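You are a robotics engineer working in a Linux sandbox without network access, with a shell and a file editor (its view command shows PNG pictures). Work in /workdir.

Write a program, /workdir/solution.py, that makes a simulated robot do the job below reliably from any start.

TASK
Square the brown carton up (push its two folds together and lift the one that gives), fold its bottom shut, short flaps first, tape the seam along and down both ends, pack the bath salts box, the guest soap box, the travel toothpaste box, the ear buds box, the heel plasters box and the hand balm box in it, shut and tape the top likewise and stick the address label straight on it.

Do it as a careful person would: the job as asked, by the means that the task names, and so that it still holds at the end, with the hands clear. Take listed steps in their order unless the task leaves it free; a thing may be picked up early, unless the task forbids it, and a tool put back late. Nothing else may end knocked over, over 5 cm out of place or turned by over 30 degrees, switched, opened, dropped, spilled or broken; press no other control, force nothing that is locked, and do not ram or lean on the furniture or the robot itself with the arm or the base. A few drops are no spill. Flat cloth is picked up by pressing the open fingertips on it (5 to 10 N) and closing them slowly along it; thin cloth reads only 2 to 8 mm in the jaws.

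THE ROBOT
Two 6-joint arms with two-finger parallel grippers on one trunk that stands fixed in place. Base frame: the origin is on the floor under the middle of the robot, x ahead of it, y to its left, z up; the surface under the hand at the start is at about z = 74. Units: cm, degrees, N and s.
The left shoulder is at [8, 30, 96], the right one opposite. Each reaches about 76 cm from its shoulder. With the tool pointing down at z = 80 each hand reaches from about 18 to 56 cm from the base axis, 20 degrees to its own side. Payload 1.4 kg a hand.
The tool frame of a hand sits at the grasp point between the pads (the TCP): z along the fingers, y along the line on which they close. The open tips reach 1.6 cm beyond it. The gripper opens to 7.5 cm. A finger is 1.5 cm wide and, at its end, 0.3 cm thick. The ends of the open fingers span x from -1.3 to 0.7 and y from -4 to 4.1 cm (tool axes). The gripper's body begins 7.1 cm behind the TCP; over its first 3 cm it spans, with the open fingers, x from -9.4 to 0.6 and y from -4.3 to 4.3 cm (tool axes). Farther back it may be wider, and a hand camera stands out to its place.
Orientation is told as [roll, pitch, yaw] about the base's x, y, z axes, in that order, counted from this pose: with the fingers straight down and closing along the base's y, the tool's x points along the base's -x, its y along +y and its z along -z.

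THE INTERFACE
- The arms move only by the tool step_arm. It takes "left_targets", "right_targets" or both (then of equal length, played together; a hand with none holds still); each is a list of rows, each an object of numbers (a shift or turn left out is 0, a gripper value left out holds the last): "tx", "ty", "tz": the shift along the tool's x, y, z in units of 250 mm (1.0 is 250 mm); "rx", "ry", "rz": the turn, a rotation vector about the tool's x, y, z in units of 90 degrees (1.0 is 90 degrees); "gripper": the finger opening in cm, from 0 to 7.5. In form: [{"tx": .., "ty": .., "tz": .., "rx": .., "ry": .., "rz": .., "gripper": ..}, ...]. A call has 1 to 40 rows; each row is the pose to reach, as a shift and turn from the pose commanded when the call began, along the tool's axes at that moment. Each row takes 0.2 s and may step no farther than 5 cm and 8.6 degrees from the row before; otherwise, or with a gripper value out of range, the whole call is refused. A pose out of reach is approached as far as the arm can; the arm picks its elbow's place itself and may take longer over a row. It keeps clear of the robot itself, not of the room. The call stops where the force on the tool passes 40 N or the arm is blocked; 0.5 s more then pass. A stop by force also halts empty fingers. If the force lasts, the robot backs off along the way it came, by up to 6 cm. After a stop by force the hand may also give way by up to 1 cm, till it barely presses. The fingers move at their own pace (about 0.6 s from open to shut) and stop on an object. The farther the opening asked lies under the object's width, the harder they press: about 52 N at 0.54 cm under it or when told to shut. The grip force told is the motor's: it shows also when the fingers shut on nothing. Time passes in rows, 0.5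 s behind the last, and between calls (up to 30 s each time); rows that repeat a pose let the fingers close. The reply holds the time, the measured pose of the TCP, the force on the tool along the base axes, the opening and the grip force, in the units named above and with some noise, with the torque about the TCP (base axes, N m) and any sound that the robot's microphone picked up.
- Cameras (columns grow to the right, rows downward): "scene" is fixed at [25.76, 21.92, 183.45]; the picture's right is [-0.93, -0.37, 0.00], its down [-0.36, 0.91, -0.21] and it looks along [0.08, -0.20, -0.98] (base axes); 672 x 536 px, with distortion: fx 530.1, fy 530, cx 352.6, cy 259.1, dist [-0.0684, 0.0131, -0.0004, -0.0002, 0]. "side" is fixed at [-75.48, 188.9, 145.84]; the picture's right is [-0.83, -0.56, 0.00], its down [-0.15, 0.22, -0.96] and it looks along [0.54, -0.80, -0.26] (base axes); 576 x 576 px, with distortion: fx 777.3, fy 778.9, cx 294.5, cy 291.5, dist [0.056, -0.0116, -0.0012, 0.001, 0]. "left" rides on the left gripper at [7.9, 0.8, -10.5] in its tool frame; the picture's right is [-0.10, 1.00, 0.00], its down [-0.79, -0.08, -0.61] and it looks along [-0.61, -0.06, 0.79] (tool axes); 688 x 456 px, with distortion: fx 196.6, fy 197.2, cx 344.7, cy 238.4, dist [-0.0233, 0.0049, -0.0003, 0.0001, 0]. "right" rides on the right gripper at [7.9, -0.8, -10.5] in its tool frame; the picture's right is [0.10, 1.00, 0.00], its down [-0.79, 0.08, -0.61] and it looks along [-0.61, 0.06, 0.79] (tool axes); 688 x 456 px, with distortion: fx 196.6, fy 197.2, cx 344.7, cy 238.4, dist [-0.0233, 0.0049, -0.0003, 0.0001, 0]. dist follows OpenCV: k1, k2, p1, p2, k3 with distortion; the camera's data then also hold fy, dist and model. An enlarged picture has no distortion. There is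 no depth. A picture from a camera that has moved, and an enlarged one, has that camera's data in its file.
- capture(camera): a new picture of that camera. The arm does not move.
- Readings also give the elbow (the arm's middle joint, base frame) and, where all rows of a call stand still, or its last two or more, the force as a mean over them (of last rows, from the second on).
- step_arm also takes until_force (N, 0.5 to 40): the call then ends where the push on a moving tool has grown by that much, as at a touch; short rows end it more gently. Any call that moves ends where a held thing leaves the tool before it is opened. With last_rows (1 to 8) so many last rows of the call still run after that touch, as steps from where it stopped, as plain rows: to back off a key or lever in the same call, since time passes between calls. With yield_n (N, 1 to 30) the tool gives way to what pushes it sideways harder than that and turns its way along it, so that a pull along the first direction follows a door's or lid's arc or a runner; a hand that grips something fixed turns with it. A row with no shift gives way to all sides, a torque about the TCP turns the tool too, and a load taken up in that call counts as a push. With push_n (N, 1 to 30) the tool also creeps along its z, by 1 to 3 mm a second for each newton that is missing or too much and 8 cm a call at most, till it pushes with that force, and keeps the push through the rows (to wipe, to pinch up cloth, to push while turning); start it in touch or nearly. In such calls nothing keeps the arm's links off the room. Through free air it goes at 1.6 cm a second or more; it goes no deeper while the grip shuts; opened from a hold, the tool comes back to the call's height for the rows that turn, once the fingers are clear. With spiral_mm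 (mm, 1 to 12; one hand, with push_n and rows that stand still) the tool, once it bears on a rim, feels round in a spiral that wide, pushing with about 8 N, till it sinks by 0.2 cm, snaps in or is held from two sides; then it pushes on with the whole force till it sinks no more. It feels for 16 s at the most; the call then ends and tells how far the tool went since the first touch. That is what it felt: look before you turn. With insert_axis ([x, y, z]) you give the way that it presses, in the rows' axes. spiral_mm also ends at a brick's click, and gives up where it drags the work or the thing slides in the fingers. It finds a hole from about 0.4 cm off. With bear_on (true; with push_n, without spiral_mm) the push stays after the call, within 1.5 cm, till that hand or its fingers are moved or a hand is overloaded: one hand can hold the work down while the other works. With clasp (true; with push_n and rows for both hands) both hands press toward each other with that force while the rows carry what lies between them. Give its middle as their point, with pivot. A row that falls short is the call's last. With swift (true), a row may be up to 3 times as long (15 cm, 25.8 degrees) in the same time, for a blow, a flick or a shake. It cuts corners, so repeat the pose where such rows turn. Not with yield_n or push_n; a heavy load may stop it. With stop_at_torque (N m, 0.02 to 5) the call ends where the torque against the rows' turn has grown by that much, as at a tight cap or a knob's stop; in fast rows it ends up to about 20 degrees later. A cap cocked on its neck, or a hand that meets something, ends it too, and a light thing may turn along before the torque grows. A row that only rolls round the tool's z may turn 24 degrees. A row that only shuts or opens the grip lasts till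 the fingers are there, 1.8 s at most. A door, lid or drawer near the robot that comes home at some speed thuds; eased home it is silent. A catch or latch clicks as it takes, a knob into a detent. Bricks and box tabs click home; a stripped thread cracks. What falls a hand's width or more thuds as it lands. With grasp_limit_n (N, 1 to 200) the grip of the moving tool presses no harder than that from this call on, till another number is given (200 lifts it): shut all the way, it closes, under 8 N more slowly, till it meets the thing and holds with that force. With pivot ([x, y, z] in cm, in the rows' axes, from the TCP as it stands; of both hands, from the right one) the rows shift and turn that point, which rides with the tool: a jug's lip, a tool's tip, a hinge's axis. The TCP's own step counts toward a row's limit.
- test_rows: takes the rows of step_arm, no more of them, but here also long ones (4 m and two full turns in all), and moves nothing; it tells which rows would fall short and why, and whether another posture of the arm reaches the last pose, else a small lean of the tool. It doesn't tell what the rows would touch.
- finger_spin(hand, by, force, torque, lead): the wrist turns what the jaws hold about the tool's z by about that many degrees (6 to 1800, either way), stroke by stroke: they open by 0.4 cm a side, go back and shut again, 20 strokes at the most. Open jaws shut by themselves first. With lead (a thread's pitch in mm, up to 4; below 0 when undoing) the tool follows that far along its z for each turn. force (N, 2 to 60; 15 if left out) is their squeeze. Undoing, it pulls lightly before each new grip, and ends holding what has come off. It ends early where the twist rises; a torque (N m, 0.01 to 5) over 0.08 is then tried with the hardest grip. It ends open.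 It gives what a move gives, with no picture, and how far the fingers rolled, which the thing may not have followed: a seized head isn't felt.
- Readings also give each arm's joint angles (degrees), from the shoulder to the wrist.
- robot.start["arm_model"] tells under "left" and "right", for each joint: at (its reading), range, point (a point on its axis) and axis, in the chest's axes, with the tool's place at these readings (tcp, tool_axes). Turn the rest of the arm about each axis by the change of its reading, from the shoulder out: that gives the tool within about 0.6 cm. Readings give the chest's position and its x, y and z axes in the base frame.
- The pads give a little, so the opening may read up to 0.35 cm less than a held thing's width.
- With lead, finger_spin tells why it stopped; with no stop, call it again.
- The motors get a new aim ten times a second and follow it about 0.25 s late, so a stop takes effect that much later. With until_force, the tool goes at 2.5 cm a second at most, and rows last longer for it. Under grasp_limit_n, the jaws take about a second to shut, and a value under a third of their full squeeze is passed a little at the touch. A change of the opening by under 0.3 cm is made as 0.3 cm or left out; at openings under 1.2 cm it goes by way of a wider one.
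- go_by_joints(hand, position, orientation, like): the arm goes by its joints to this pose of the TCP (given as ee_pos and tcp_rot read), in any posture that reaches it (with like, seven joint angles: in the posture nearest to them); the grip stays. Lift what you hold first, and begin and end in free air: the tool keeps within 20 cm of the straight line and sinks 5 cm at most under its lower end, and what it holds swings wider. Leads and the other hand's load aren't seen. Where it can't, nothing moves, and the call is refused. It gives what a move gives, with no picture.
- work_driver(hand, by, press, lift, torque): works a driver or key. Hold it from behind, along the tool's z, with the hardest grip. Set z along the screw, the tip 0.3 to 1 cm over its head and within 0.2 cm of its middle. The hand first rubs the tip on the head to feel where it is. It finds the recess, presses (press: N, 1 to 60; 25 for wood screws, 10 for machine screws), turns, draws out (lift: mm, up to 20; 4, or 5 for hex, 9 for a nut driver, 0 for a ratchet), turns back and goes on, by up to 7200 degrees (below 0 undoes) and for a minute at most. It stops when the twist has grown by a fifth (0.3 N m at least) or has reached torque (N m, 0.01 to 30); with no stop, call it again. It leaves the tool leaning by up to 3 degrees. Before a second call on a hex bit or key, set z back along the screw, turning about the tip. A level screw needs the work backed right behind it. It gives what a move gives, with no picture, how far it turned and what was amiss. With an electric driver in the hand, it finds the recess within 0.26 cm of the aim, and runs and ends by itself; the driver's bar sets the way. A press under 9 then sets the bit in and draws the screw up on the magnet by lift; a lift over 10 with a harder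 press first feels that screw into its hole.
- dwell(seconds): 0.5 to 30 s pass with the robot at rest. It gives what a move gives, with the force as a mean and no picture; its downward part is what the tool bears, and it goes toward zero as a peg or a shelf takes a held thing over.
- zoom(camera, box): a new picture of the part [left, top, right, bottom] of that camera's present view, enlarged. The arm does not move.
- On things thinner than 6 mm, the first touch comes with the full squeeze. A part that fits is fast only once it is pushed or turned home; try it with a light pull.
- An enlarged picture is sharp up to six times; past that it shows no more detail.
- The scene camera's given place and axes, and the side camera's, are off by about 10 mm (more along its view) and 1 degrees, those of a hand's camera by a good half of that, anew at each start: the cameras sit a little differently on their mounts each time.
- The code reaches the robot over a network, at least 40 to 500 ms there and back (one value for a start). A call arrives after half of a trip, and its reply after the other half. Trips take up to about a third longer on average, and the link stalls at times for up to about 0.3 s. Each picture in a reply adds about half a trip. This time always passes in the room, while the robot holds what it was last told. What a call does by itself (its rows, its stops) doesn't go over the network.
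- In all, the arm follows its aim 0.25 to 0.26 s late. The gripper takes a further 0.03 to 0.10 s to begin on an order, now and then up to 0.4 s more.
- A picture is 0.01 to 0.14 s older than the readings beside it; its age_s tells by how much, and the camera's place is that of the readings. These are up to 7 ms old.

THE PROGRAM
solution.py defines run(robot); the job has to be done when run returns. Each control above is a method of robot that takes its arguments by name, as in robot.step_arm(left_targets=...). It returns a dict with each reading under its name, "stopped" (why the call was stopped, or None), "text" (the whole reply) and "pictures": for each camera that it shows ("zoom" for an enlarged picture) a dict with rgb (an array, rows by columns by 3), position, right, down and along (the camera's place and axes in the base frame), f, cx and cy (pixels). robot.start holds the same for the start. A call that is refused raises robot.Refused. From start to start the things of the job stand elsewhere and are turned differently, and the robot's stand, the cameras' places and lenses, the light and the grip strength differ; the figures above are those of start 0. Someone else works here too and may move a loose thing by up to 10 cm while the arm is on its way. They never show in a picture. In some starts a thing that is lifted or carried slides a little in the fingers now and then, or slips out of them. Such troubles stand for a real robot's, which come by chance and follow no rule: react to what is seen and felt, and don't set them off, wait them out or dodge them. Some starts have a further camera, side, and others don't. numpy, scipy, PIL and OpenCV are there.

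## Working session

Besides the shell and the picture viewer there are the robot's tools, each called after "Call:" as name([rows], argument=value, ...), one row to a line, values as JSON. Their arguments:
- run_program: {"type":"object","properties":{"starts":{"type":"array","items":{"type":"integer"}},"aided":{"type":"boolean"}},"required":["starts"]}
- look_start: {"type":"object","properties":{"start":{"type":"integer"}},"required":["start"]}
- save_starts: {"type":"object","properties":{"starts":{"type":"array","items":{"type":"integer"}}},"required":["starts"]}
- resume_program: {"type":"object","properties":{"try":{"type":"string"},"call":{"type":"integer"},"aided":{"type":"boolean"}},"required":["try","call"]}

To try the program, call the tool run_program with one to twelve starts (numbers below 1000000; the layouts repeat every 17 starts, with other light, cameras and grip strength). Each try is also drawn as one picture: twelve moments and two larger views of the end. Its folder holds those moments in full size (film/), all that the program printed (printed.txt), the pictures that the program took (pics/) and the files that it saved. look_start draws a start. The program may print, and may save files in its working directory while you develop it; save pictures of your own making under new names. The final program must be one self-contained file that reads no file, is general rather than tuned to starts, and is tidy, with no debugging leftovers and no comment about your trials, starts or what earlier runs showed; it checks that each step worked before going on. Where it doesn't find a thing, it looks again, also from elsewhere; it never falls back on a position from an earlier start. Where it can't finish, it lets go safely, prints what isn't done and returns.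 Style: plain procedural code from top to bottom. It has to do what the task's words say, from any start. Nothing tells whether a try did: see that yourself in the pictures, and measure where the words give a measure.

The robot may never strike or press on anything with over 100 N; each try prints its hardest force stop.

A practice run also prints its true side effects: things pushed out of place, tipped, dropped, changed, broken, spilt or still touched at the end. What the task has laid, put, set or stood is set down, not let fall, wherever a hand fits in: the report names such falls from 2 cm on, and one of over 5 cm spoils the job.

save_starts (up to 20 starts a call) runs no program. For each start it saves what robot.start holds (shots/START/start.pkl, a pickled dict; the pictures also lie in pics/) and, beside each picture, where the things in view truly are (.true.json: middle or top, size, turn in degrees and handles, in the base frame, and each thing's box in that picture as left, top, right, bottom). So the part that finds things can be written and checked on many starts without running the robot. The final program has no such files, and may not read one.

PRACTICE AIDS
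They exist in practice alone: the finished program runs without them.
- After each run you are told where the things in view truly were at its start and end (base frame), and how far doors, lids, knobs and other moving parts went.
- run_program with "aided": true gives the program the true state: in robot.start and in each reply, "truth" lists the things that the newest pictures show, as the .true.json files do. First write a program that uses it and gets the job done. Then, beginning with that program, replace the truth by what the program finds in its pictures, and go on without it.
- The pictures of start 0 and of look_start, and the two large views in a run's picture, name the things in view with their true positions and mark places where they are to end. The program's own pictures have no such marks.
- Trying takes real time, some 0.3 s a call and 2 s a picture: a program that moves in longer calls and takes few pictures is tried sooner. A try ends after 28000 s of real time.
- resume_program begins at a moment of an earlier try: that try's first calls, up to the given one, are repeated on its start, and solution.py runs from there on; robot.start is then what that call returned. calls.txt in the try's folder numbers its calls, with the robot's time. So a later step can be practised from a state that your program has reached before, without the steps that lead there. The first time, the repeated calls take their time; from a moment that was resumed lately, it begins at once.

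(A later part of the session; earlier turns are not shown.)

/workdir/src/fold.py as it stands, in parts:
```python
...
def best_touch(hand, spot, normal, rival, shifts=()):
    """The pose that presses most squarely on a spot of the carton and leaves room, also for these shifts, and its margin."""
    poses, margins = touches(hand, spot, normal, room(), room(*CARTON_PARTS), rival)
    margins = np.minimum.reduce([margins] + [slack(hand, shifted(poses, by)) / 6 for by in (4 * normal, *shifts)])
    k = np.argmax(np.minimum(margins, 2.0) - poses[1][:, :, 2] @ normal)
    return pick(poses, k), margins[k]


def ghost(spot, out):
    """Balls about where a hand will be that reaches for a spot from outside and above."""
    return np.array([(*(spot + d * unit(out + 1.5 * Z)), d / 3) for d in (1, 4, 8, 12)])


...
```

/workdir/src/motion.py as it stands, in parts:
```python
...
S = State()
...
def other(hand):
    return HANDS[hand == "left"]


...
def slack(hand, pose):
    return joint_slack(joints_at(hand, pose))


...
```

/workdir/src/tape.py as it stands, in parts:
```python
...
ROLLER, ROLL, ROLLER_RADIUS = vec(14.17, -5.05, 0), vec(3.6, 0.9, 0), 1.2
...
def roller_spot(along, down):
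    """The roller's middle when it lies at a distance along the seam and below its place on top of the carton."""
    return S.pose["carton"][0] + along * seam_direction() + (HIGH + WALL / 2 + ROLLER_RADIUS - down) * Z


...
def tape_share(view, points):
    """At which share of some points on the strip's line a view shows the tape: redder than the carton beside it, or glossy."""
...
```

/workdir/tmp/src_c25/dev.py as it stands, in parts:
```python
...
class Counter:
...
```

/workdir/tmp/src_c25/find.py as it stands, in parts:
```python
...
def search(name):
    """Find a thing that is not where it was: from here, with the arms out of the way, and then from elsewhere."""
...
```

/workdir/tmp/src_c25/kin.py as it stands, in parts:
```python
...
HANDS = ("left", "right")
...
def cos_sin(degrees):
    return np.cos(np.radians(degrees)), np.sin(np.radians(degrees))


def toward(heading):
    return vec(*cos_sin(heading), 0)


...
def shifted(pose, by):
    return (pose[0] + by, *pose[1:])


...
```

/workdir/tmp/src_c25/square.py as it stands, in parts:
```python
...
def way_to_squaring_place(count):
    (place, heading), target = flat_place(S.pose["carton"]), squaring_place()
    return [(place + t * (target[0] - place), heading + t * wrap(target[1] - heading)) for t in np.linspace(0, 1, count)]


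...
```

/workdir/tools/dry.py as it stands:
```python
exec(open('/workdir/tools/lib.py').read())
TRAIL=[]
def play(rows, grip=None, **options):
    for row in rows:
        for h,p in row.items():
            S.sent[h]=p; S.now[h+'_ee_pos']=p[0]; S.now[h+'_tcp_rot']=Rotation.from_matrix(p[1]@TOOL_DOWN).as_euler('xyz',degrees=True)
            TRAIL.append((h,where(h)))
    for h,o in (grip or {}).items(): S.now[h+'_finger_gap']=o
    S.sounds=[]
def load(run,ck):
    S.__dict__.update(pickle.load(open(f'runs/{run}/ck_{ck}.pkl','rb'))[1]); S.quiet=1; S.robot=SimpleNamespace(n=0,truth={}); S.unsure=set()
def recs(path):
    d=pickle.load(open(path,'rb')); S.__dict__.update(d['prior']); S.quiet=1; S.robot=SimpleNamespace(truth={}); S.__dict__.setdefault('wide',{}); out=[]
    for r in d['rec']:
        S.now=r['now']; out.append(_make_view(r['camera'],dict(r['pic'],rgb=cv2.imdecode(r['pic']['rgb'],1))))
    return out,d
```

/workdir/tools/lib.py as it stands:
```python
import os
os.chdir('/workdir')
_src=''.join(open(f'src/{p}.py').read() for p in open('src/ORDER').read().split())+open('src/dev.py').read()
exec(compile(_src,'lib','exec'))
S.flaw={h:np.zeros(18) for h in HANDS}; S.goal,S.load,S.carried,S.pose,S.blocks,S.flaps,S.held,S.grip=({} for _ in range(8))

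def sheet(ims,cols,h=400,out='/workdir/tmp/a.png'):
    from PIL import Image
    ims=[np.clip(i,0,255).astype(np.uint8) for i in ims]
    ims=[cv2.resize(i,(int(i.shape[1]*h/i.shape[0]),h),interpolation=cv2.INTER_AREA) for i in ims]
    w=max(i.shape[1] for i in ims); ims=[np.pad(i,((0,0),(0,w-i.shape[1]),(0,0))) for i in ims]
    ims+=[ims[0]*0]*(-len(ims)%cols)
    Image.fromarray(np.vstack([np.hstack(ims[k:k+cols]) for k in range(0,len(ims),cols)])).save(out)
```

View /workdir/tmp/x.png

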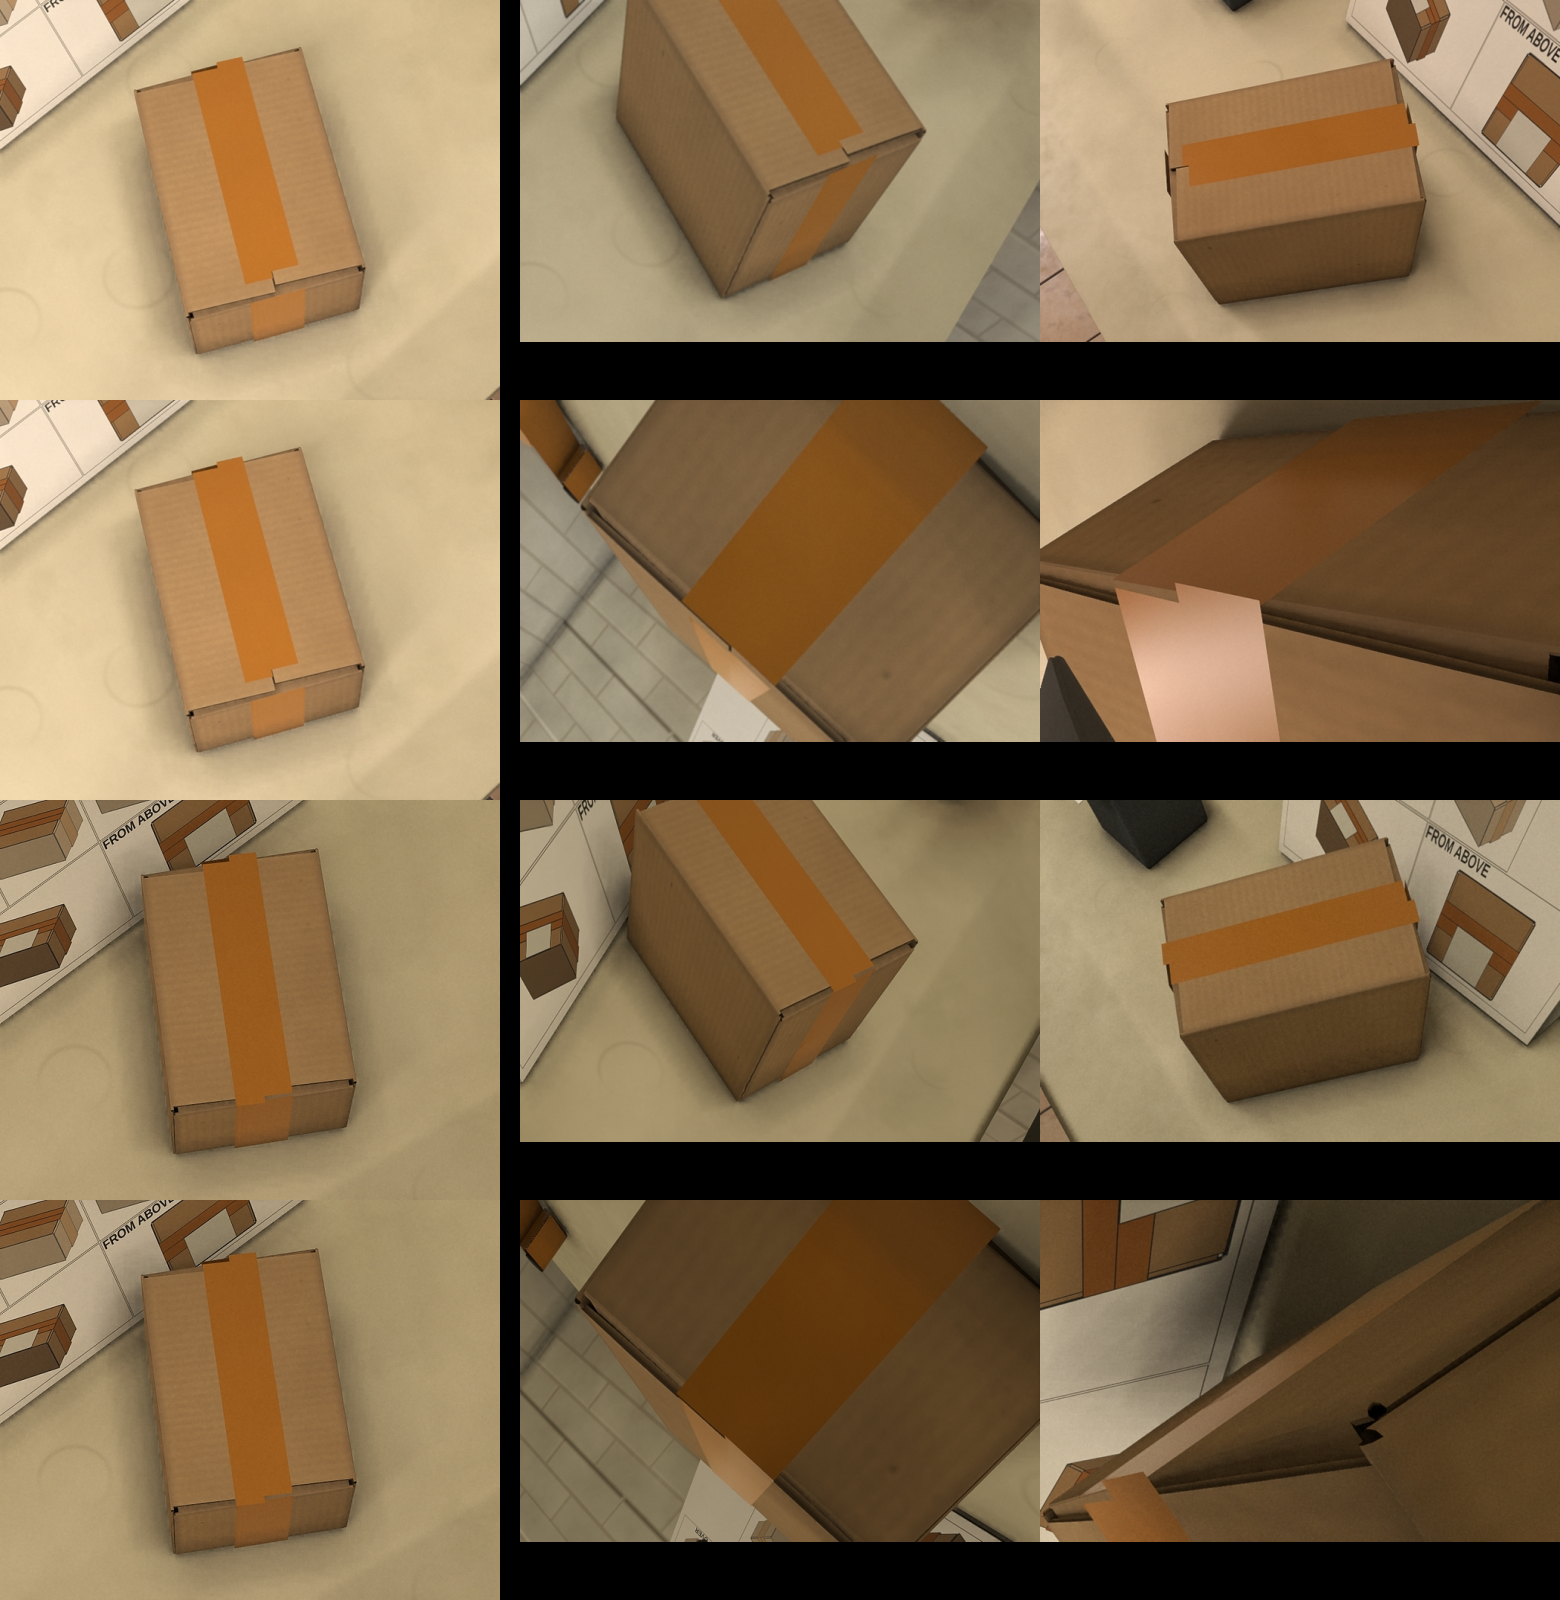

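```bash
cd /workdir && grep -n "def gt" -A16 src/dev.py; grep -n "^LONG\|LONG, " src/shapes.py | head -3; sed -n 108,136p runs/133_start141/log.txt | cut -c1-210; for d in runs/13[23]_start*; do echo -n "$(basename $d) "; grep -B3 " hold " $d/log.txt | grep laid | cut -c1-110 | tr '\n' '|'; echo; done
```

```text
261:def gt(tag=''):
262-    """roller place in seam coordinates, by the readings"""
263-    t = seam_direction(); o = roller_spot(0, 0); B = np.array([t, np.cross(Z, t), Z])
264-    G = compose(where('right'), invert(S.grip['right']))
265-    beta = np.degrees(np.arctan2(-G[1][:, 0] @ t, -G[1][2, 0]))
266-    c = S.robot.truth.get('brown carton', {})
267-    return f"{tag} roller {(B @ (point_of(G, ROLLER) - o)).round(1)} b={beta:.0f} C {c.get('centre')} {c.get('yaw')}"
268-
269-
270-def held_text(drift):
271-    if 'carton' in S.pose: snap(f'{S.robot.n:04d}', S.pose['carton'][0], 30, ('scene', 'left'))
272-    across = outward(faces_for_hands(LONG_FACES)["left"]); y = where('left')[1][:, 1]
273-    return f"HELD {fl()} drift {drift:.1f} z {falls_short('left')[2]:.1f} roll {7.8 * y[2] * np.sign(y @ across):.2f}"
274-
275-
276-def contents(only=None):
277-    D = invert(deck()); out = []
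83:LONG, WIDE, HIGH = 11.35, 7.85, 5.05
384 TRACK true [49.5 -7.5 86.6] hd -27 up [-0.  0. -1.] th 87 fb=53 ft=2 lb=91 rb=91 | prior (-0.1,-0.0,-0.0) hd -0.1 sh 0  | seen (-0.1,-0.0,-0.0) hd -0.1 sh 0  0.92
386 SEEN gun -0.2,0.3,-3 moved 0.2
390 SEEN gun -0.1,0.1,-0 moved 0.3
397 in hand fit [70.  47.8 72.1 47.9]
397 INHAND gun prior [-0.3 -0.4  0.3] seen [-0.1 -0.1  0.2] turned 0.3
399 TRACK true [49.5 -7.5 86.6] hd -27 up [ 0. -0. -1.] th 87 bb=32 fb=53 lb=91 rb=91 | prior (-0.1,-0.0,-0.0) hd -0.1 sh 0  | seen (-0.1,-0.1,-0.0) hd -0.1 sh 0  0.91
406 HELD  th=87.4 bb=90 fb=90 lb=91 rb=91 [45.7, -14.4, 86.6] -27.0 90 drift -0.4 z 0.6 roll 0.10
  [call 409 heard: rip, rip]
409 press roller [-11.6   0.4  -4.9] b=8 C [45.7, -14.2, 86.6] -27.0
411 above roller [-9.4  0.2  0.8] b=9 C [45.7, -14.2, 86.6] -26.0
412 landed roller [-9.6 -0.2  0.2] b=10 C [45.7, -14.2, 86.6] -26.0
  [call 413 heard: rip, rip]
413 laid roller [-8.2 -0.2  0. ] b=12 C [45.7, -14.2, 86.6] -26.0 8
  [call 414 heard: rip, rip]
414 laid roller [-0.6 -0.3  0. ] b=12 C [45.7, -14.2, 86.6] -26.0 8
  [call 419 heard: rip, rip, rip, rip, rip]
419 laid roller [ 9.   0.1 -0. ] b=31 C [45.8, -14.1, 86.6] -26.0 8
419 hold 3.4
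  [call 425 heard: rip, rip]
425 laid roller [12.  -0.  -3.8] b=58 C [45.8, -14.1, 86.6] -26.0 7
  [call 426 heard: rip]
426 laid roller [12.  -0.  -5.4] b=56 C [45.8, -14.1, 86.6] -26.0 7
  [call 427 heard: snap]
427 cut roller [12.3 -0.8 -5.2] b=28 C [45.9, -13.9, 86.6] -26.0
441 TRACK true [49.6 -7.2 86.6] hd -27 up [ 0.  0. -1.] th 87 fb=90 lb=91 rb=91 | prior (-0.2,-0.4,-0.0) hd -0.7 sh 0  | seen (-0.1,-0.0,-0.0) hd 0.0 sh -1  0.78
442 brighter [-2.9 -2.9 -2.8 -2.6 -2.7] redder [2.1 2.  2.  2.  2. ]
446 brighter [-2.8 -2.6 -2.8] redder [2.  2.1 2.2]
452 brighter [-0.4 -0.4 -0.1] redder [1.1 1.1 1. ]
DONE tape the bottom cpu 4 == checkpoint 09 at call 452 t=1157.0
132_start106 397 laid roller [-0.5  0.  -0. ] b=12 C [45.7, -14.3, 86.6] -27.0 8|402 laid roller [ 8.9  0.2 -0. ] b=31 C [45.7, -14.3, 86.6] -27.0 8|835 laid roller [-0.5 -0.1 -0. ] b=12 C [52.4, -0.8, 79.2] -28.0 8|840 laid roller [ 8.9  0.3 -0.1] b=31 C [52.4, -0.8, 79.2] -28.0 8|
132_start134 388 laid roller [-0.4 -0.  -0. ] b=12 C [45.6, -14.6, 86.6] -27.0 8|393 laid roller [ 8.8  0.3 -0.2] b=31 C [45.6, -14.6, 86.6] -27.0 8|823 laid roller [-0.4 -0.1 -0.1] b=12 C [52.4, -1.3, 79.2] -28.0 8|828 laid roller [ 9.1  0.4 -0.3] b=30 C [52.4, -1.3, 79.2] -28.0 8|
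132_start135 360 laid roller [-0.5  0.1  0. ] b=12 C [43.7, -20.6, 86.6] -26.0 8|365 laid roller [ 8.9  0.3 -0.1] b=31 C [43.7, -20.6, 86.6] -26.0 8|819 laid roller [-0.3  0.   0. ] b=12 C [51.3, -6.6, 79.2] -32.0 8|824 laid roller [ 9.1  0.3 -0.1] b=30 C [51.3, -6.6, 79.2] -32.0 8|
132_start137 382 laid roller [-0.4 -0.   0. ] b=12 C [45.5, -14.3, 86.6] -27.0 8|387 laid roller [ 9.   0.2 -0.1] b=30 C [45.5, -14.3, 86.6] -27.0 8|
132_start138 418 laid roller [-0.5 -0.2  0.1] b=12 C [46.0, -14.4, 86.6] -27.0 8|423 laid roller [8.8 0.2 0. ] b=31 C [46.0, -14.4, 86.6] -27.0 8|942 laid roller [-0.4 -0.   0. ] b=12 C [52.3, -0.6, 79.2] -26.0 8|947 laid roller [ 8.9  0.3 -0.1] b=31 C [52.3, -0.6, 79.2] -26.0 8|
132_start139 363 laid roller [-0.7 -0.   0.2] b=12 C [46.0, -14.7, 86.6] -27.0 8|368 laid roller [8.8 0.2 0.1] b=31 C [46.0, -14.6, 86.6] -27.0 8|858 laid roller [-0.2  0.  -0.1] b=12 C [52.0, -2.1, 79.2] -30.0 8|863 laid roller [ 9.   0.3 -0.3] b=31 C [52.0, -2.1, 79.2] -30.0 8|
132_start149 378 laid roller [-0.6 -0.1  0.1] b=12 C [46.0, -14.7, 86.6] -27.0 8|383 laid roller [8.8 0.1 0.1] b=31 C [46.0, -14.7, 86.6] -27.0 8|876 laid roller [-0.5  0.1 -0.2] b=12 C [52.4, -1.3, 79.2] -27.0 10|881 laid roller [ 8.8  0.7 -0.4] b=31 C [52.4, -1.3, 79.2] -27.0 12|946 laid roller [-0.3 -0.   0. ] b=12 C [52.4, -1.3, 79.2] -27.0 8|951 laid roller [8.8 0.1 0. ] b=31 C [52.4, -1.3, 79.2] -27.0 8|
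132_start150 430 laid roller [-0.5 -0.2  0.1] b=12 C [45.9, -14.4, 86.6] -26.0 8|435 laid roller [ 9.   0.2 -0.1] b=30 C [45.9, -14.4, 86.6] -26.0 8|888 laid roller [-0.3 -0.   0. ] b=12 C [52.3, -0.9, 79.2] -27.0 8|893 laid roller [ 9.   0.3 -0.2] b=31 C [52.3, -0.9, 79.2] -27.0 8|
132_start205 389 laid roller [ 8.8  0.5 -0.5] b=31 C [45.7, -14.0, 86.6] -27.0 10|
132_start208 421 laid roller [-0.6  0.1 -0. ] b=12 C [45.9, -14.1, 86.6] -27.0 8|426 laid roller [8.8 0.3 0. ] b=31 C [45.9, -14.1, 86.6] -27.0 8|875 laid roller [-0.4  0.  -0. ] b=12 C [52.3, -0.9, 79.2] -27.0 8|880 laid roller [9.  0.2 0. ] b=31 C [52.3, -0.9, 79.2] -27.0 8|
132_start209 412 laid roller [-0.7 -0.2  0.1] b=13 C [46.0, -14.5, 86.6] -27.0 8|417 laid roller [8.7 0.1 0.1] b=31 C [46.0, -14.5, 86.6] -27.0 8|949 laid roller [-0.3  0.1  0.2] b=12 C [52.2, -1.1, 79.2] -28.0 8|954 laid roller [9.2 0.5 0.1] b=30 C [52.2, -1.1, 79.2] -28.0 8|
132_start214 386 laid roller [-0.5 -0.   0.1] b=12 C [44.2, -13.9, 86.6] -27.0 8|391 laid roller [ 8.9  0.4 -0.1] b=30 C [44.2, -13.9, 86.6] -27.0 8|869 laid roller [-0.4 -0.   0.1] b=12 C [50.9, -0.7, 79.2] -28.0 8|874 laid roller [ 9.   0.3 -0.1] b=31 C [50.9, -0.7, 79.2] -28.0 8|
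133_start140 408 laid roller [-0.7 -0.1  0.1] b=12 C [46.3, -14.0, 86.6] -27.0 8|413 laid roller [8.8 0.3 0. ] b=31 C [46.3, -14.0, 86.6] -27.0 8|909 laid roller [-0.5  0.1 -0. ] b=12 C [52.3, -1.0, 79.2] -28.0 8|914 laid roller [ 9.1  0.3 -0. ] b=30 C [52.3, -1.0, 79.2] -28.0 8|
133_start141 414 laid roller [-0.6 -0.3  0. ] b=12 C [45.7, -14.2, 86.6] -26.0 8|419 laid roller [ 9.   0.1 -0. ] b=31 C [45.8, -14.1, 86.6] -26.0 8|
133_start142 389 laid roller [-0.5 -0.3  0.1] b=12 C [45.9, -14.3, 86.6] -26.0 8|394 laid roller [8.7 0.  0.1] b=31 C [45.9, -14.3, 86.6] -26.0 8|932 laid roller [-0.4 -0.2  0.1] b=12 C [52.3, -1.7, 79.2] -28.0 8|937 laid roller [9.  0.1 0. ] b=31 C [52.3, -1.7, 79.2] -28.0 8|
133_start143 433 laid roller [-0.5 -0.1 -0.1] b=12 C [46.4, -14.4, 86.6] -27.0 8|438 laid roller [ 9.2  0.3 -0.2] b=30 C [46.4, -14.4, 86.6] -27.0 8|860 laid roller [-0.3  0.3 -0.1] b=12 C [52.7, -1.6, 79.2] -29.0 8|865 laid roller [ 8.9  0.4 -0.3] b=30 C [52.7, -1.6, 79.2] -29.0 8|
133_start144 433 laid roller [-0.4 -0.2  0.1] b=12 C [46.0, -14.3, 86.6] -26.0 8|438 laid roller [ 8.8  0.2 -0.1] b=31 C [46.0, -14.3, 86.6] -26.0 8|917 laid roller [-0.3 -0.2 -0. ] b=12 C [52.2, -1.4, 79.2] -27.0 8|922 laid roller [ 8.9  0.1 -0.1] b=31 C [52.2, -1.4, 79.2] -27.0 8|
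133_start145 400 laid roller [-0.7 -0.2  0. ] b=12 C [46.3, -14.6, 86.6] -26.0 8|405 laid roller [ 8.8  0.2 -0. ] b=31 C [46.3, -14.6, 86.6] -26.0 8|948 laid roller [8.5 0.1 0.4] b=32 C [52.2, -1.7, 79.2] -29.0 8|
133_start146 385 laid roller [-0.5 -0.1  0. ] b=12 C [44.1, -13.8, 86.6] -26.0 8|390 laid roller [ 8.9  0.1 -0. ] b=31 C [44.1, -13.8, 86.6] -26.0 8|845 laid roller [-0.4 -0.1  0.1] b=12 C [50.8, -0.7, 79.2] -27.0 8|850 laid roller [8.6 0.1 0.1] b=31 C [50.8, -0.7, 79.2] -27.0 8|
133_start147 395 laid roller [-0.9 -0.2  0.4] b=13 C [46.1, -14.9, 86.6] -26.0 8|400 laid roller [8.5 0.1 0.2] b=31 C [46.1, -14.9, 86.6] -26.0 8|901 laid roller [-0.7 -0.1 -0.1] b=13 C [52.5, -1.4, 79.2] -27.0 8|906 laid roller [ 9.   0.2 -0.4] b=31 C [52.5, -1.4, 79.2] -27.0 8|
133_start151 388 laid roller [-0.3  0.  -0.1] b=12 C [46.3, -14.9, 86.6] -26.0 8|393 laid roller [ 9.   0.3 -0.3] b=30 C [46.3, -14.9, 86.6] -26.0 8|847 laid roller [-0.2  0.1 -0.1] b=12 C [52.3, -1.2, 79.2] -27.0 8|852 laid roller [ 9.   0.4 -0.3] b=31 C [52.3, -1.2, 79.2] -27.0 8|
133_start152 362 laid roller [-0.5 -0.1  0.1] b=12 C [43.9, -20.6, 86.6] -27.0 8|367 laid roller [ 9.   0.2 -0. ] b=30 C [43.9, -20.6, 86.6] -27.0 8|807 laid roller [-0.3 -0.   0.1] b=12 C [50.9, -6.8, 79.2] -32.0 8|812 laid roller [ 8.9  0.2 -0. ] b=31 C [50.9, -6.8, 79.2] -32.0 8|
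133_start154 382 laid roller [-0.4  0.2 -0.2] b=12 C [45.5, -14.5, 86.6] -27.0 8|387 laid roller [ 8.9  0.4 -0.3] b=31 C [45.5, -14.5, 86.6] -27.0 8|867 laid roller [-0.1  0.2 -0.2] b=11 C [52.2, -1.2, 79.2] -28.0 8|872 laid roller [ 9.2  0.6 -0.4] b=30 C [52.2, -1.2, 79.2] -28.0 8|
133_start155 428 laid roller [-0.7 -0.3  0. ] b=12 C [46.2, -14.1, 86.6] -27.0 8|433 laid roller [ 8.9  0.2 -0.1] b=31 C [46.2, -14.1, 86.6] -27.0 8|962 laid roller [-0.5 -0.2  0.1] b=12 C [52.4, -1.3, 79.2] -29.0 8|967 laid roller [8.9 0.3 0. ] b=31 C [52.4, -1.3, 79.2] -29.0 8|
```

```bash
cd /workdir && export OMP_NUM_THREADS=1 && cat > tmp/seam.py <<'E'
exec(open('/workdir/tools/dry.py').read())
import glob,os
dbg=lambda *a:None
xs=np.r_[-11.2,-10.8,-10.4,-10,np.linspace(-9,9,13),10,10.4,10.8,11.2]
from collections import Counter
C=Counter()
for d in sorted(glob.glob('runs/12[4-8]_start*')+glob.glob('runs/13[0-3]_start*')):
    if not os.path.exists(d+'/log.txt'): continue
    log=open(d+'/log.txt').read()
    for ck in ('09','19'):
        m=re.search(r'checkpoint %s at call (\d+)'%ck,log)
        if not m: continue
        fs=[f for f in sorted(glob.glob(d+'/rec_*_track.pkl')) if int(os.path.basename(f)[4:8])<int(m[1])]
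        if not fs: continue
        try:
            views,dd=recs(fs[-1]); load(os.path.basename(d),ck)
        except Exception as e:
            say(d,e); continue
        view=[v for v in views if v.camera=='scene'][0]
        s=''.join('#' if tape_share(view, roller_spot(np.array([[x]]), ROLLER_RADIUS))>0.5 else '.' for x in xs)
        C[s]+=1
        if '.' in s[1:-1]: say(d,ck,s)
for k,v in C.items(): say(k,v)
E
python3 tmp/seam.py
```

```text
runs/133_start145 19 #################....
runs/133_start147 09 #################....
##################### 61
####################. 4
#################.... 2
```

```bash
cd /workdir && grep -h "landed roller" runs/13[0-3]_start*/log.txt | sed 's/.*roller \[ *\([-0-9.]*\).*/\1/' | sort -n | uniq -c | tr '\n' ' '; echo; cat src/square.py; grep -h "out of reach" runs/13[0-3]_start*/log.txt | grep TROUBLE | cut -c1-200; grep -l "out of reach" runs/13[0-3]_start*/log.txt
```

```text
      2 -11.1       1 -10.9       1 -10.4       1 -10.2       1 -10.1       2 -10.       2 -9.9       6 -9.8      10 -9.7      10 -9.6      10 -9.5       7 -9.4       1 -9.3       1 -9.2       1 -8.9 


# ---------------------------------------------------------------- squaring the carton up

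# For each angle between the walls: the push along the diagonal, the pushes down on the left and the right fold, the
# right fingers' tilt toward the carton, the height of the left fingertips, and how far the carton has slid along.
SQUARING = np.array([(9, 18, 6, 0, 15, 0.2, 0), (15, 20, 6, 0, 15, 0.2, 0), (21, 20, 6, 0, 15, 0.2, 0), (30, 18, 6, 0, 14, 0.2, 0),
                     (50, 11, 4, 0, 10, 0.2, 0), (70, 7, 2, 0, 4, 0.4, 0), (88, 5, 0, 0, 0, 0.9, 1), (105, 4, 0, 2, -5, 0.6, 1),
                     (120, 3, 0, 6, -8, 0.6, 1)])
SPRING_BACK = ((130, 7), (138, 6), (125, 4), (110, 2), (95, 1), (85, 0))
PRYING = ((9, 13), (9, 16), (9, 19), (12, 23), (20, 24), (28, 21), (36, 18), (40, 16))
FINGER_BACK, FINGER_SLOPE, BESIDE_FOLD = vec(-1.3, 0, 1.6), vec(-0.7, 0, -1), 1.6


def flat_place(pose):
    """Where the lying carton's lower wall has its middle, and its heading."""
    return point_of(pose, wall_frame("front", S.shear)[0]) * (1, 1, 0) + TABLE * Z, heading_of(pose[1][:, 0])


def note_flat(place, heading, shear):
    R = flat_axes(heading)
    note_carton((place + WALL / 2 * Z - R @ wall_frame("front", shear)[0], R), shear)


def squaring_place():
    return vec(47.5, np.clip(flat_place(S.pose["carton"])[0][1], -3, 0), TABLE), -90.0


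def at_squaring_place():
    (place, heading), target = flat_place(S.pose["carton"]), squaring_place()
    return norm(place - target[0]) < 2.5 and abs(wrap(heading - target[1])) < 6


def way_to_squaring_place(count):
    (place, heading), target = flat_place(S.pose["carton"]), squaring_place()
    return [(place + t * (target[0] - place), heading + t * wrap(target[1] - heading)) for t in np.linspace(0, 1, count)]


def drag_flat():
    """Lay each hand's fingertips on the flat carton and draw it to where it is squared."""
    way, paths = way_to_squaring_place(5), {}
    spots = {hand: np.array([place + along * toward(heading) + 1.2 * Z for place, heading in way]) for hand, along in zip(HANDS, (-7, 20))}
    fingers(left=0, right=0)
    for hand, slope in zip(HANDS, (4, 15)):
        top = spots[hand][0] + slope * cos_sin(S.shear)[1] * Z
        pose, least = best_touch(hand, top, Z, ghost(spots[other(hand)][0], np.zeros(3)), spots[hand] - top)
        dbg('drag', hand, least, desc(hand, pose))
        pull = 2 * unit(spots[hand][-1] - spots[hand][0])
        paths[hand] = [pose] + [with_tip(shifted(pose, spot - top), min(k, 1) * pull - 5 * Z) for k, spot in enumerate(spots[hand])]
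        go(hand, shifted(pose, 3 * Z))
    stayed("carton")
    move(**paths, step=0.9, hold=1)
    lift(6 * Z, *HANDS, step=1.0)
    note_flat(*way[-1], S.shear)
    stand_by(*HANDS)
    track()
    dbg(fl('dragged'), flat_place(S.pose["carton"]))


def at_folds(place, heading, angle, push, left_down=5.0, down=0.0, tilt=15.0, height=0.2, leans=(8.0, 10.0), out=0.0, roll=None):
    """The hands' poses at the two folds. The right fold lies under the sloping back of the fingers and rises with them.

    With a roll, the left hand is open and the edge of its outer pad bears on the lower layer of the card alone."""
    along, frame, (c, s) = toward(heading), turn(Z, heading + 90), cos_sin(angle)
    left = place - (11 + out + 0.35 * s) * along + height * Z
    right = place + (11 + out + 15 * c + 0.35 * s) * along + (15 * s + (0.4 if roll else 0.7)) * Z
    way, up_the_slope = unit(left - right), 0.6 + angle / 40 if roll else 1.4
    left_axes = frame @ (rpy(-roll, 8 - leans[0], 0) if roll else rpy(-30 - max(angle - 60, 0) / 3, -leans[0], 0))
    right_axes = frame @ turn(X, tilt) @ turn(Y, -leans[1] - 0.3 * min(angle, 70)) @ TOOL_DOWN @ turn(Z, -90)
    return {"left": placed(left, left_axes, TIP + 3.75 * bool(roll) * Y, -push * way * (1, 1, 0) - left_down * Z),
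            "right": placed(right, right_axes, FINGER_BACK + up_the_slope * FINGER_SLOPE, push * way - down * Z)}


def reach_for_folds(**style):
    """The hands' leans that suit the carton's place best, and their poses just outside the folds."""
    options, place = np.arange(-22.0, 45, 6), flat_place(S.pose["carton"])
    leans, outside, blocks = [], {}, room(*CARTON_PARTS)[1:]
    for hand in HANDS:
        poses = [at_folds(*place, S.shear, 0, 4, leans=(lean, lean), out=BESIDE_FOLD, **style)[hand] for lean in options]
        margins = [min(margin(hand, pose[:2], riding(hand), blocks), slack(hand, shifted(pose, 4 * Z)) / 6, 2.5) for pose in poses]
        k = np.argmax(margins - abs(options - 8) / 30)
        dbg('folds', hand, options[k], margins[k])
        leans.append(options[k])
        outside[hand] = poses[k]
    return np.array(leans), outside


def move_both(rows, **options):
    move(**{hand: [row[hand] for row in rows] for hand in HANDS}, **options)


def raised(row, by):
    return {hand: shifted(pose[:2], by * Z) for hand, pose in row.items()}


def take_by_folds(**style):
    """Take the lying carton between the fingertips and slide it to where it is squared; gives that place and heading.

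    The left fingertip stands on the table, and the right hand brings the carton up to it."""
    fingers(left=7.5 * ("roll" in style), right=0)
    for hand, pose in raised(reach_for_folds(**style)[1], 4).items():
        go(hand, pose)
    stayed("carton")
    leans, outside = reach_for_folds(**style)
    way = [flat_place(S.pose["carton"])] * 5 if at_squaring_place() else way_to_squaring_place(5)
    way = [(place - BESIDE_FOLD * toward(heading), heading) for place, heading in way]
    move_both([raised(outside, 3), outside], step=0.8, hold=1)
    move_both([at_folds(*way[k], S.shear, push * (1 - S.shear / 100), leans=leans + k / 4 * ((8, 10) - leans), **style)
               for k, push in ((0, 0), (0, 6), (0, 11), (1, 11), (2, 11), (3, 11), (4, 11))], step=0.7, swing=3.0)
    note_flat(*way[-1], S.shear)
    dbg(fl('slid'))
    return way[-1]


def pry_open(roll, tilt, strength):
    """Push the folds of the flat carton together and lift the right one till the carton gapes."""
    place, heading = take_by_folds(roll=roll, tilt=tilt)

    def at(angle, push, down, out=0.0):
        return at_folds(place, heading, angle, push, down, tilt=tilt, out=out, roll=roll)

    for angle, push in PRYING:
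        move_both([at(max(angle, S.shear), strength * push, 6)], step=1.0, hold=1)
        dbg(fl(angle))
    rest(3.0)
    move_both([at(28, 6, 3), at(20, 0, 1), at(18, 0, 0, 2.0), raised(at(18, 0, 0, 3.0), 5)], step=1.0)
    note_flat(place, heading, 12.0)


def push_folds_together():
    """Push the folds together, lift the right one and lead it on well past square, since the creases spring back."""
    place, heading = take_by_folds()
    slide = max(place[1] + 3, 0) * toward(heading)
    rows = [at_folds(place + slid * slide, heading, *stage) for *stage, slid in SQUARING[SQUARING[:, 0] >= S.shear - 3]]
    move_both([row for row in rows for _ in range(2)], step=1.0)
    dbg(fl('pushed'))
    move([shifted(rows[-1]["left"][:2], 14 * unit(Z - toward(heading)))])
    rows = [at_folds(place + slide, heading, angle, 0, 0, down, -8)["right"] for angle, down in SPRING_BACK]
    move(right=[row for row in rows for _ in range(2)] + [shifted(rows[-1][:2], 5 * toward(heading) + 3 * Z)], step=1.0)
    note_flat(place + slide, heading, 88.0)


def square_up():
    track()
    for style in ((38, 9, 1.25), (43, 18, 1.2), (34, 6, 1.25)):
        for _ in range(3):
            if S.shear < 55:
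                clear_table()
            if S.shear >= 14 or at_squaring_place():
                break
            drag_flat()
        if S.shear < 14:
            pry_open(*style)
            stand_by(*HANDS)
            track()
        if 5.5 < S.shear < 55:
            clear_table()
            push_folds_together()
            stand_by(*HANDS)
            track()
    require(S.shear >= 55, "the carton stays flat")
244 TROUBLE Trouble('a place is out of reach') @ square_up:1945 > drag_flat:1847 > lift:702 > move:306 > require:190  th=2.0  [47.2, 1.1, 74.2] -92.0 0
149 TROUBLE Trouble('a place is out of reach') @ square_up:1945 > drag_flat:1847 > lift:702 > move:306 > require:190  th=2.0  [47.2, 1.2, 74.2] -92.0 0
151 TROUBLE Trouble('a place is out of reach') @ square_up:1950 > drag_flat:1852 > lift:703 > move:306 > require:190  th=2.0  [47.6, 0.8, 74.2] -92.0 0
runs/130_start134/log.txt
runs/132_start134/log.txt
runs/132_start135/log.txt
runs/132_start137/log.txt
runs/132_start205/log.txt
runs/132_start214/log.txt
runs/133_start145/log.txt
runs/133_start146/log.txt
runs/133_start151/log.txt
runs/133_start152/log.txt
```

```bash
cd /workdir && grep -h TROUBLE runs/13[0-3]_start*/log.txt | sed 's/^[0-9]* TROUBLE //; s/:[0-9]*//g; s/  th=.*//' | sort | uniq -c | sort -rn | cut -c1-200
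```

```text
      7 Trouble('the long flaps stand too far open') @ fold_long_flaps > require
      5 Trouble('a move was stopped') @ pack_box > put_in_slot > go > move > play
      4 Trouble('the tape does not cover the seam') @ tape_seam > require
      3 Trouble('the label does not lie straight on the carton') @ put_label_on > check_label > require
      3 Trouble('the heel plasters box has moved') @ pack_box > take_box > seen_from > stayed > require
      3 Trouble('the heel plasters box has moved') @ pack_box > shift_box > take_box > seen_from > stayed > require
      3 Trouble('no hand reaches the bath salts box') @ pack_box > require
      3 Trouble('a place is out of reach') @ square_up > drag_flat > lift > move > require
      2 Trouble('the travel toothpaste box has moved') @ pack_box > shift_box > take_box > seen_from > stayed > require
      2 Trouble('the ear buds box has moved') @ clear_table > move_aside > shift_box > take_box > seen_from > stayed > require
      2 Trouble('the bath salts box has moved') @ pack_box > shift_box > take_box > seen_from > stayed > require
      2 Trouble('a move was stopped') @ pack_box > take_box > lift > move > play
      2 Trouble('a move was stopped') @ pack_box > shift_box > set_box_down > go > move > play
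      1 Trouble('the travel toothpaste box has moved') @ clear_table > move_aside > shift_box > take_box > seen_from > stayed > require
      1 Trouble('the hand does not get at the bath salts box') @ pack_box > shift_box > take_box > require
      1 Trouble('the hand balm box has moved') @ squeeze_test > seen_from > stayed > require
      1 Trouble('the hand balm box has moved') @ pack_box > take_box > seen_from > stayed > require
      1 Trouble('the gun has moved') @ turn_gun > take_gun > stayed > require
      1 Trouble('the ear buds box has moved') @ pack_box > take_box > seen_from > stayed > require
      1 Trouble('the carton is not to be made out') @ fold_long_flaps > look_at_flaps > track > track > require
      1 Trouble('the carton has moved') @ set_square > carry_by_short_flaps > stayed > require
      1 Trouble('the bath salts box has moved') @ pack_box > take_box > seen_from > stayed > require
      1 Trouble('a move was stopped') @ tape_seam > go > move > play
      1 Trouble('a move was stopped') @ shut_short_top_flaps > fold_short_flaps > break_short_flaps > go > move > play
      1 Trouble('a move was stopped') @ put_back > set_box_down > go > move > play
      1 Trouble('a move was stopped') @ fold_long_flaps > break_long_flaps > move > play
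      1 Trouble('a move was stopped') @ fold_long_flaps > break_long_flaps > fork_flap > push_flap > move > play
      1 Trouble('a move was stopped') @ clear_table > move_aside > shift_box > take_box > lift > move > play
```

```bash
cd /workdir && export OMP_NUM_THREADS=1 && cat > tmp/drag.py <<'E'
exec(open('/workdir/tools/dry.py').read())
import glob,os
for d in sorted(glob.glob('runs/13[23]_start*')):
    if ' drag ' not in open(d+'/log.txt').read(): continue
    load(os.path.basename(d),'03')
    way=way_to_squaring_place(5)
    sp={hand: np.array([place + along * toward(heading) + 1.2 * Z for place, heading in way]) for hand, along in zip(HANDS, (-7, 20))}
    for hand, slope in zip(HANDS, (4, 15)):
        top = sp[hand][0] + slope * cos_sin(S.shear)[1] * Z
        out=[]
        for extra in ([],[sp[hand][-1]+4.5*Z]):
            pose, least = best_touch(hand, top, Z, ghost(sp[other(hand)][0], np.zeros(3)), np.array([*sp[hand],*extra]) - top)
            out.append('m %.1f lean %2.0f sl6 %5.1f'%(least,np.degrees(np.arccos(-pose[1][2,2])),slack(hand,shifted(pose,sp[hand][-1]+6*Z-top))))
        say(os.path.basename(d),int(d[-3:])%17,hand[0],' | '.join(out))
E
python3 tmp/drag.py
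```

```text
132_start106 4 l m 1.8 lean  0 sl6  13.9 | m 1.8 lean  0 sl6  13.9
132_start106 4 r m 2.2 lean  0 sl6  21.8 | m 2.2 lean  0 sl6  21.8
132_start134 15 l m 1.8 lean  0 sl6  -5.4 | m 1.8 lean  0 sl6  10.3
132_start134 15 r m 2.2 lean  0 sl6  30.9 | m 2.2 lean  0 sl6  30.9
132_start135 16 l m 1.8 lean  0 sl6  15.3 | m 1.8 lean  0 sl6  15.3
132_start135 16 r m 2.2 lean  0 sl6  25.9 | m 2.2 lean  0 sl6  25.9
132_start137 1 l m 1.8 lean  0 sl6  13.8 | m 1.8 lean  0 sl6  13.8
132_start137 1 r m 2.2 lean  0 sl6  30.9 | m 2.2 lean  0 sl6  30.9
132_start138 2 l m 1.8 lean 12 sl6  34.2 | m 1.8 lean 12 sl6  34.2
132_start138 2 r m 2.5 lean  0 sl6  30.4 | m 2.5 lean  0 sl6  30.4
132_start139 3 l m 1.8 lean  0 sl6  12.7 | m 1.8 lean  0 sl6  12.7
132_start139 3 r m 2.2 lean  0 sl6  25.4 | m 2.2 lean  0 sl6  25.4
132_start149 13 l m 1.8 lean  0 sl6   4.0 | m 1.8 lean  0 sl6   9.3
132_start149 13 r m 2.2 lean  0 sl6  25.6 | m 2.2 lean  0 sl6  25.6
132_start150 14 l m 1.9 lean  0 sl6  11.7 | m 1.9 lean  0 sl6  11.7
132_start150 14 r m 2.5 lean  0 sl6  29.3 | m 2.5 lean  0 sl6  29.3
132_start205 1 l m 1.8 lean  0 sl6  14.1 | m 1.8 lean  0 sl6  14.1
132_start205 1 r m 2.2 lean  0 sl6  31.1 | m 2.2 lean  0 sl6  31.1
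132_start208 4 l m 1.8 lean  0 sl6  13.8 | m 1.8 lean  0 sl6  13.8
132_start208 4 r m 2.2 lean  0 sl6  21.6 | m 2.2 lean  0 sl6  21.6
132_start209 5 l m 1.9 lean  0 sl6  11.8 | m 1.9 lean  0 sl6  11.8
132_start209 5 r m 2.3 lean  0 sl6  22.1 | m 2.3 lean  0 sl6  22.1
132_start214 10 l m 1.8 lean  0 sl6  24.4 | m 1.8 lean  0 sl6  24.4
132_start214 10 r m 2.2 lean  0 sl6  25.0 | m 2.2 lean  0 sl6  25.0
133_start140 4 l m 1.8 lean  0 sl6  13.8 | m 1.8 lean  0 sl6  13.8
133_start140 4 r m 2.2 lean  0 sl6  21.5 | m 2.2 lean  0 sl6  21.5
133_start141 5 l m 1.9 lean  0 sl6  12.0 | m 1.9 lean  0 sl6  12.0
133_start141 5 r m 2.4 lean  0 sl6  22.1 | m 2.4 lean  0 sl6  22.1
133_start142 6 l m 1.8 lean  0 sl6  20.0 | m 1.8 lean  0 sl6  20.0
133_start142 6 r m 2.2 lean  0 sl6  28.1 | m 2.2 lean  0 sl6  28.1
133_start143 7 l m 2.0 lean  0 sl6   2.0 | m 2.0 lean  0 sl6  11.7
133_start143 7 r m 2.8 lean  0 sl6  31.0 | m 2.8 lean  0 sl6  31.0
133_start144 8 l m 1.7 lean 12 sl6  18.3 | m 1.7 lean 12 sl6  18.3
133_start144 8 r m 2.2 lean  0 sl6  31.7 | m 2.2 lean  0 sl6  31.7
133_start145 9 l m 1.8 lean  0 sl6   7.6 | m 1.8 lean  0 sl6   7.6
133_start145 9 r m 2.2 lean  0 sl6  25.6 | m 2.2 lean  0 sl6  25.6
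133_start146 10 l m 2.0 lean  0 sl6  23.9 | m 2.0 lean  0 sl6  23.9
133_start146 10 r m 2.8 lean  0 sl6  24.9 | m 2.8 lean  0 sl6  24.9
133_start147 11 l m 1.8 lean  0 sl6   8.9 | m 1.8 lean  0 sl6   8.9
133_start147 11 r m 2.2 lean  0 sl6  32.0 | m 2.2 lean  0 sl6  32.0
133_start151 15 l m 1.8 lean  0 sl6  -8.4 | m 1.8 lean  0 sl6   9.9
133_start151 15 r m 2.2 lean  0 sl6  30.9 | m 2.2 lean  0 sl6  30.9
133_start152 16 l m 1.8 lean  0 sl6  15.1 | m 1.8 lean  0 sl6  15.1
133_start152 16 r m 2.2 lean  0 sl6  25.8 | m 2.2 lean  0 sl6  25.8
133_start154 1 l m 1.8 lean  0 sl6  13.8 | m 1.8 lean  0 sl6  13.8
133_start154 1 r m 2.2 lean  0 sl6  30.4 | m 2.2 lean  0 sl6  30.4
133_start155 2 l m 1.8 lean 12 sl6  34.1 | m 1.8 lean 12 sl6  34.1
133_start155 2 r m 2.5 lean  0 sl6  30.4 | m 2.5 lean  0 sl6  30.4
```

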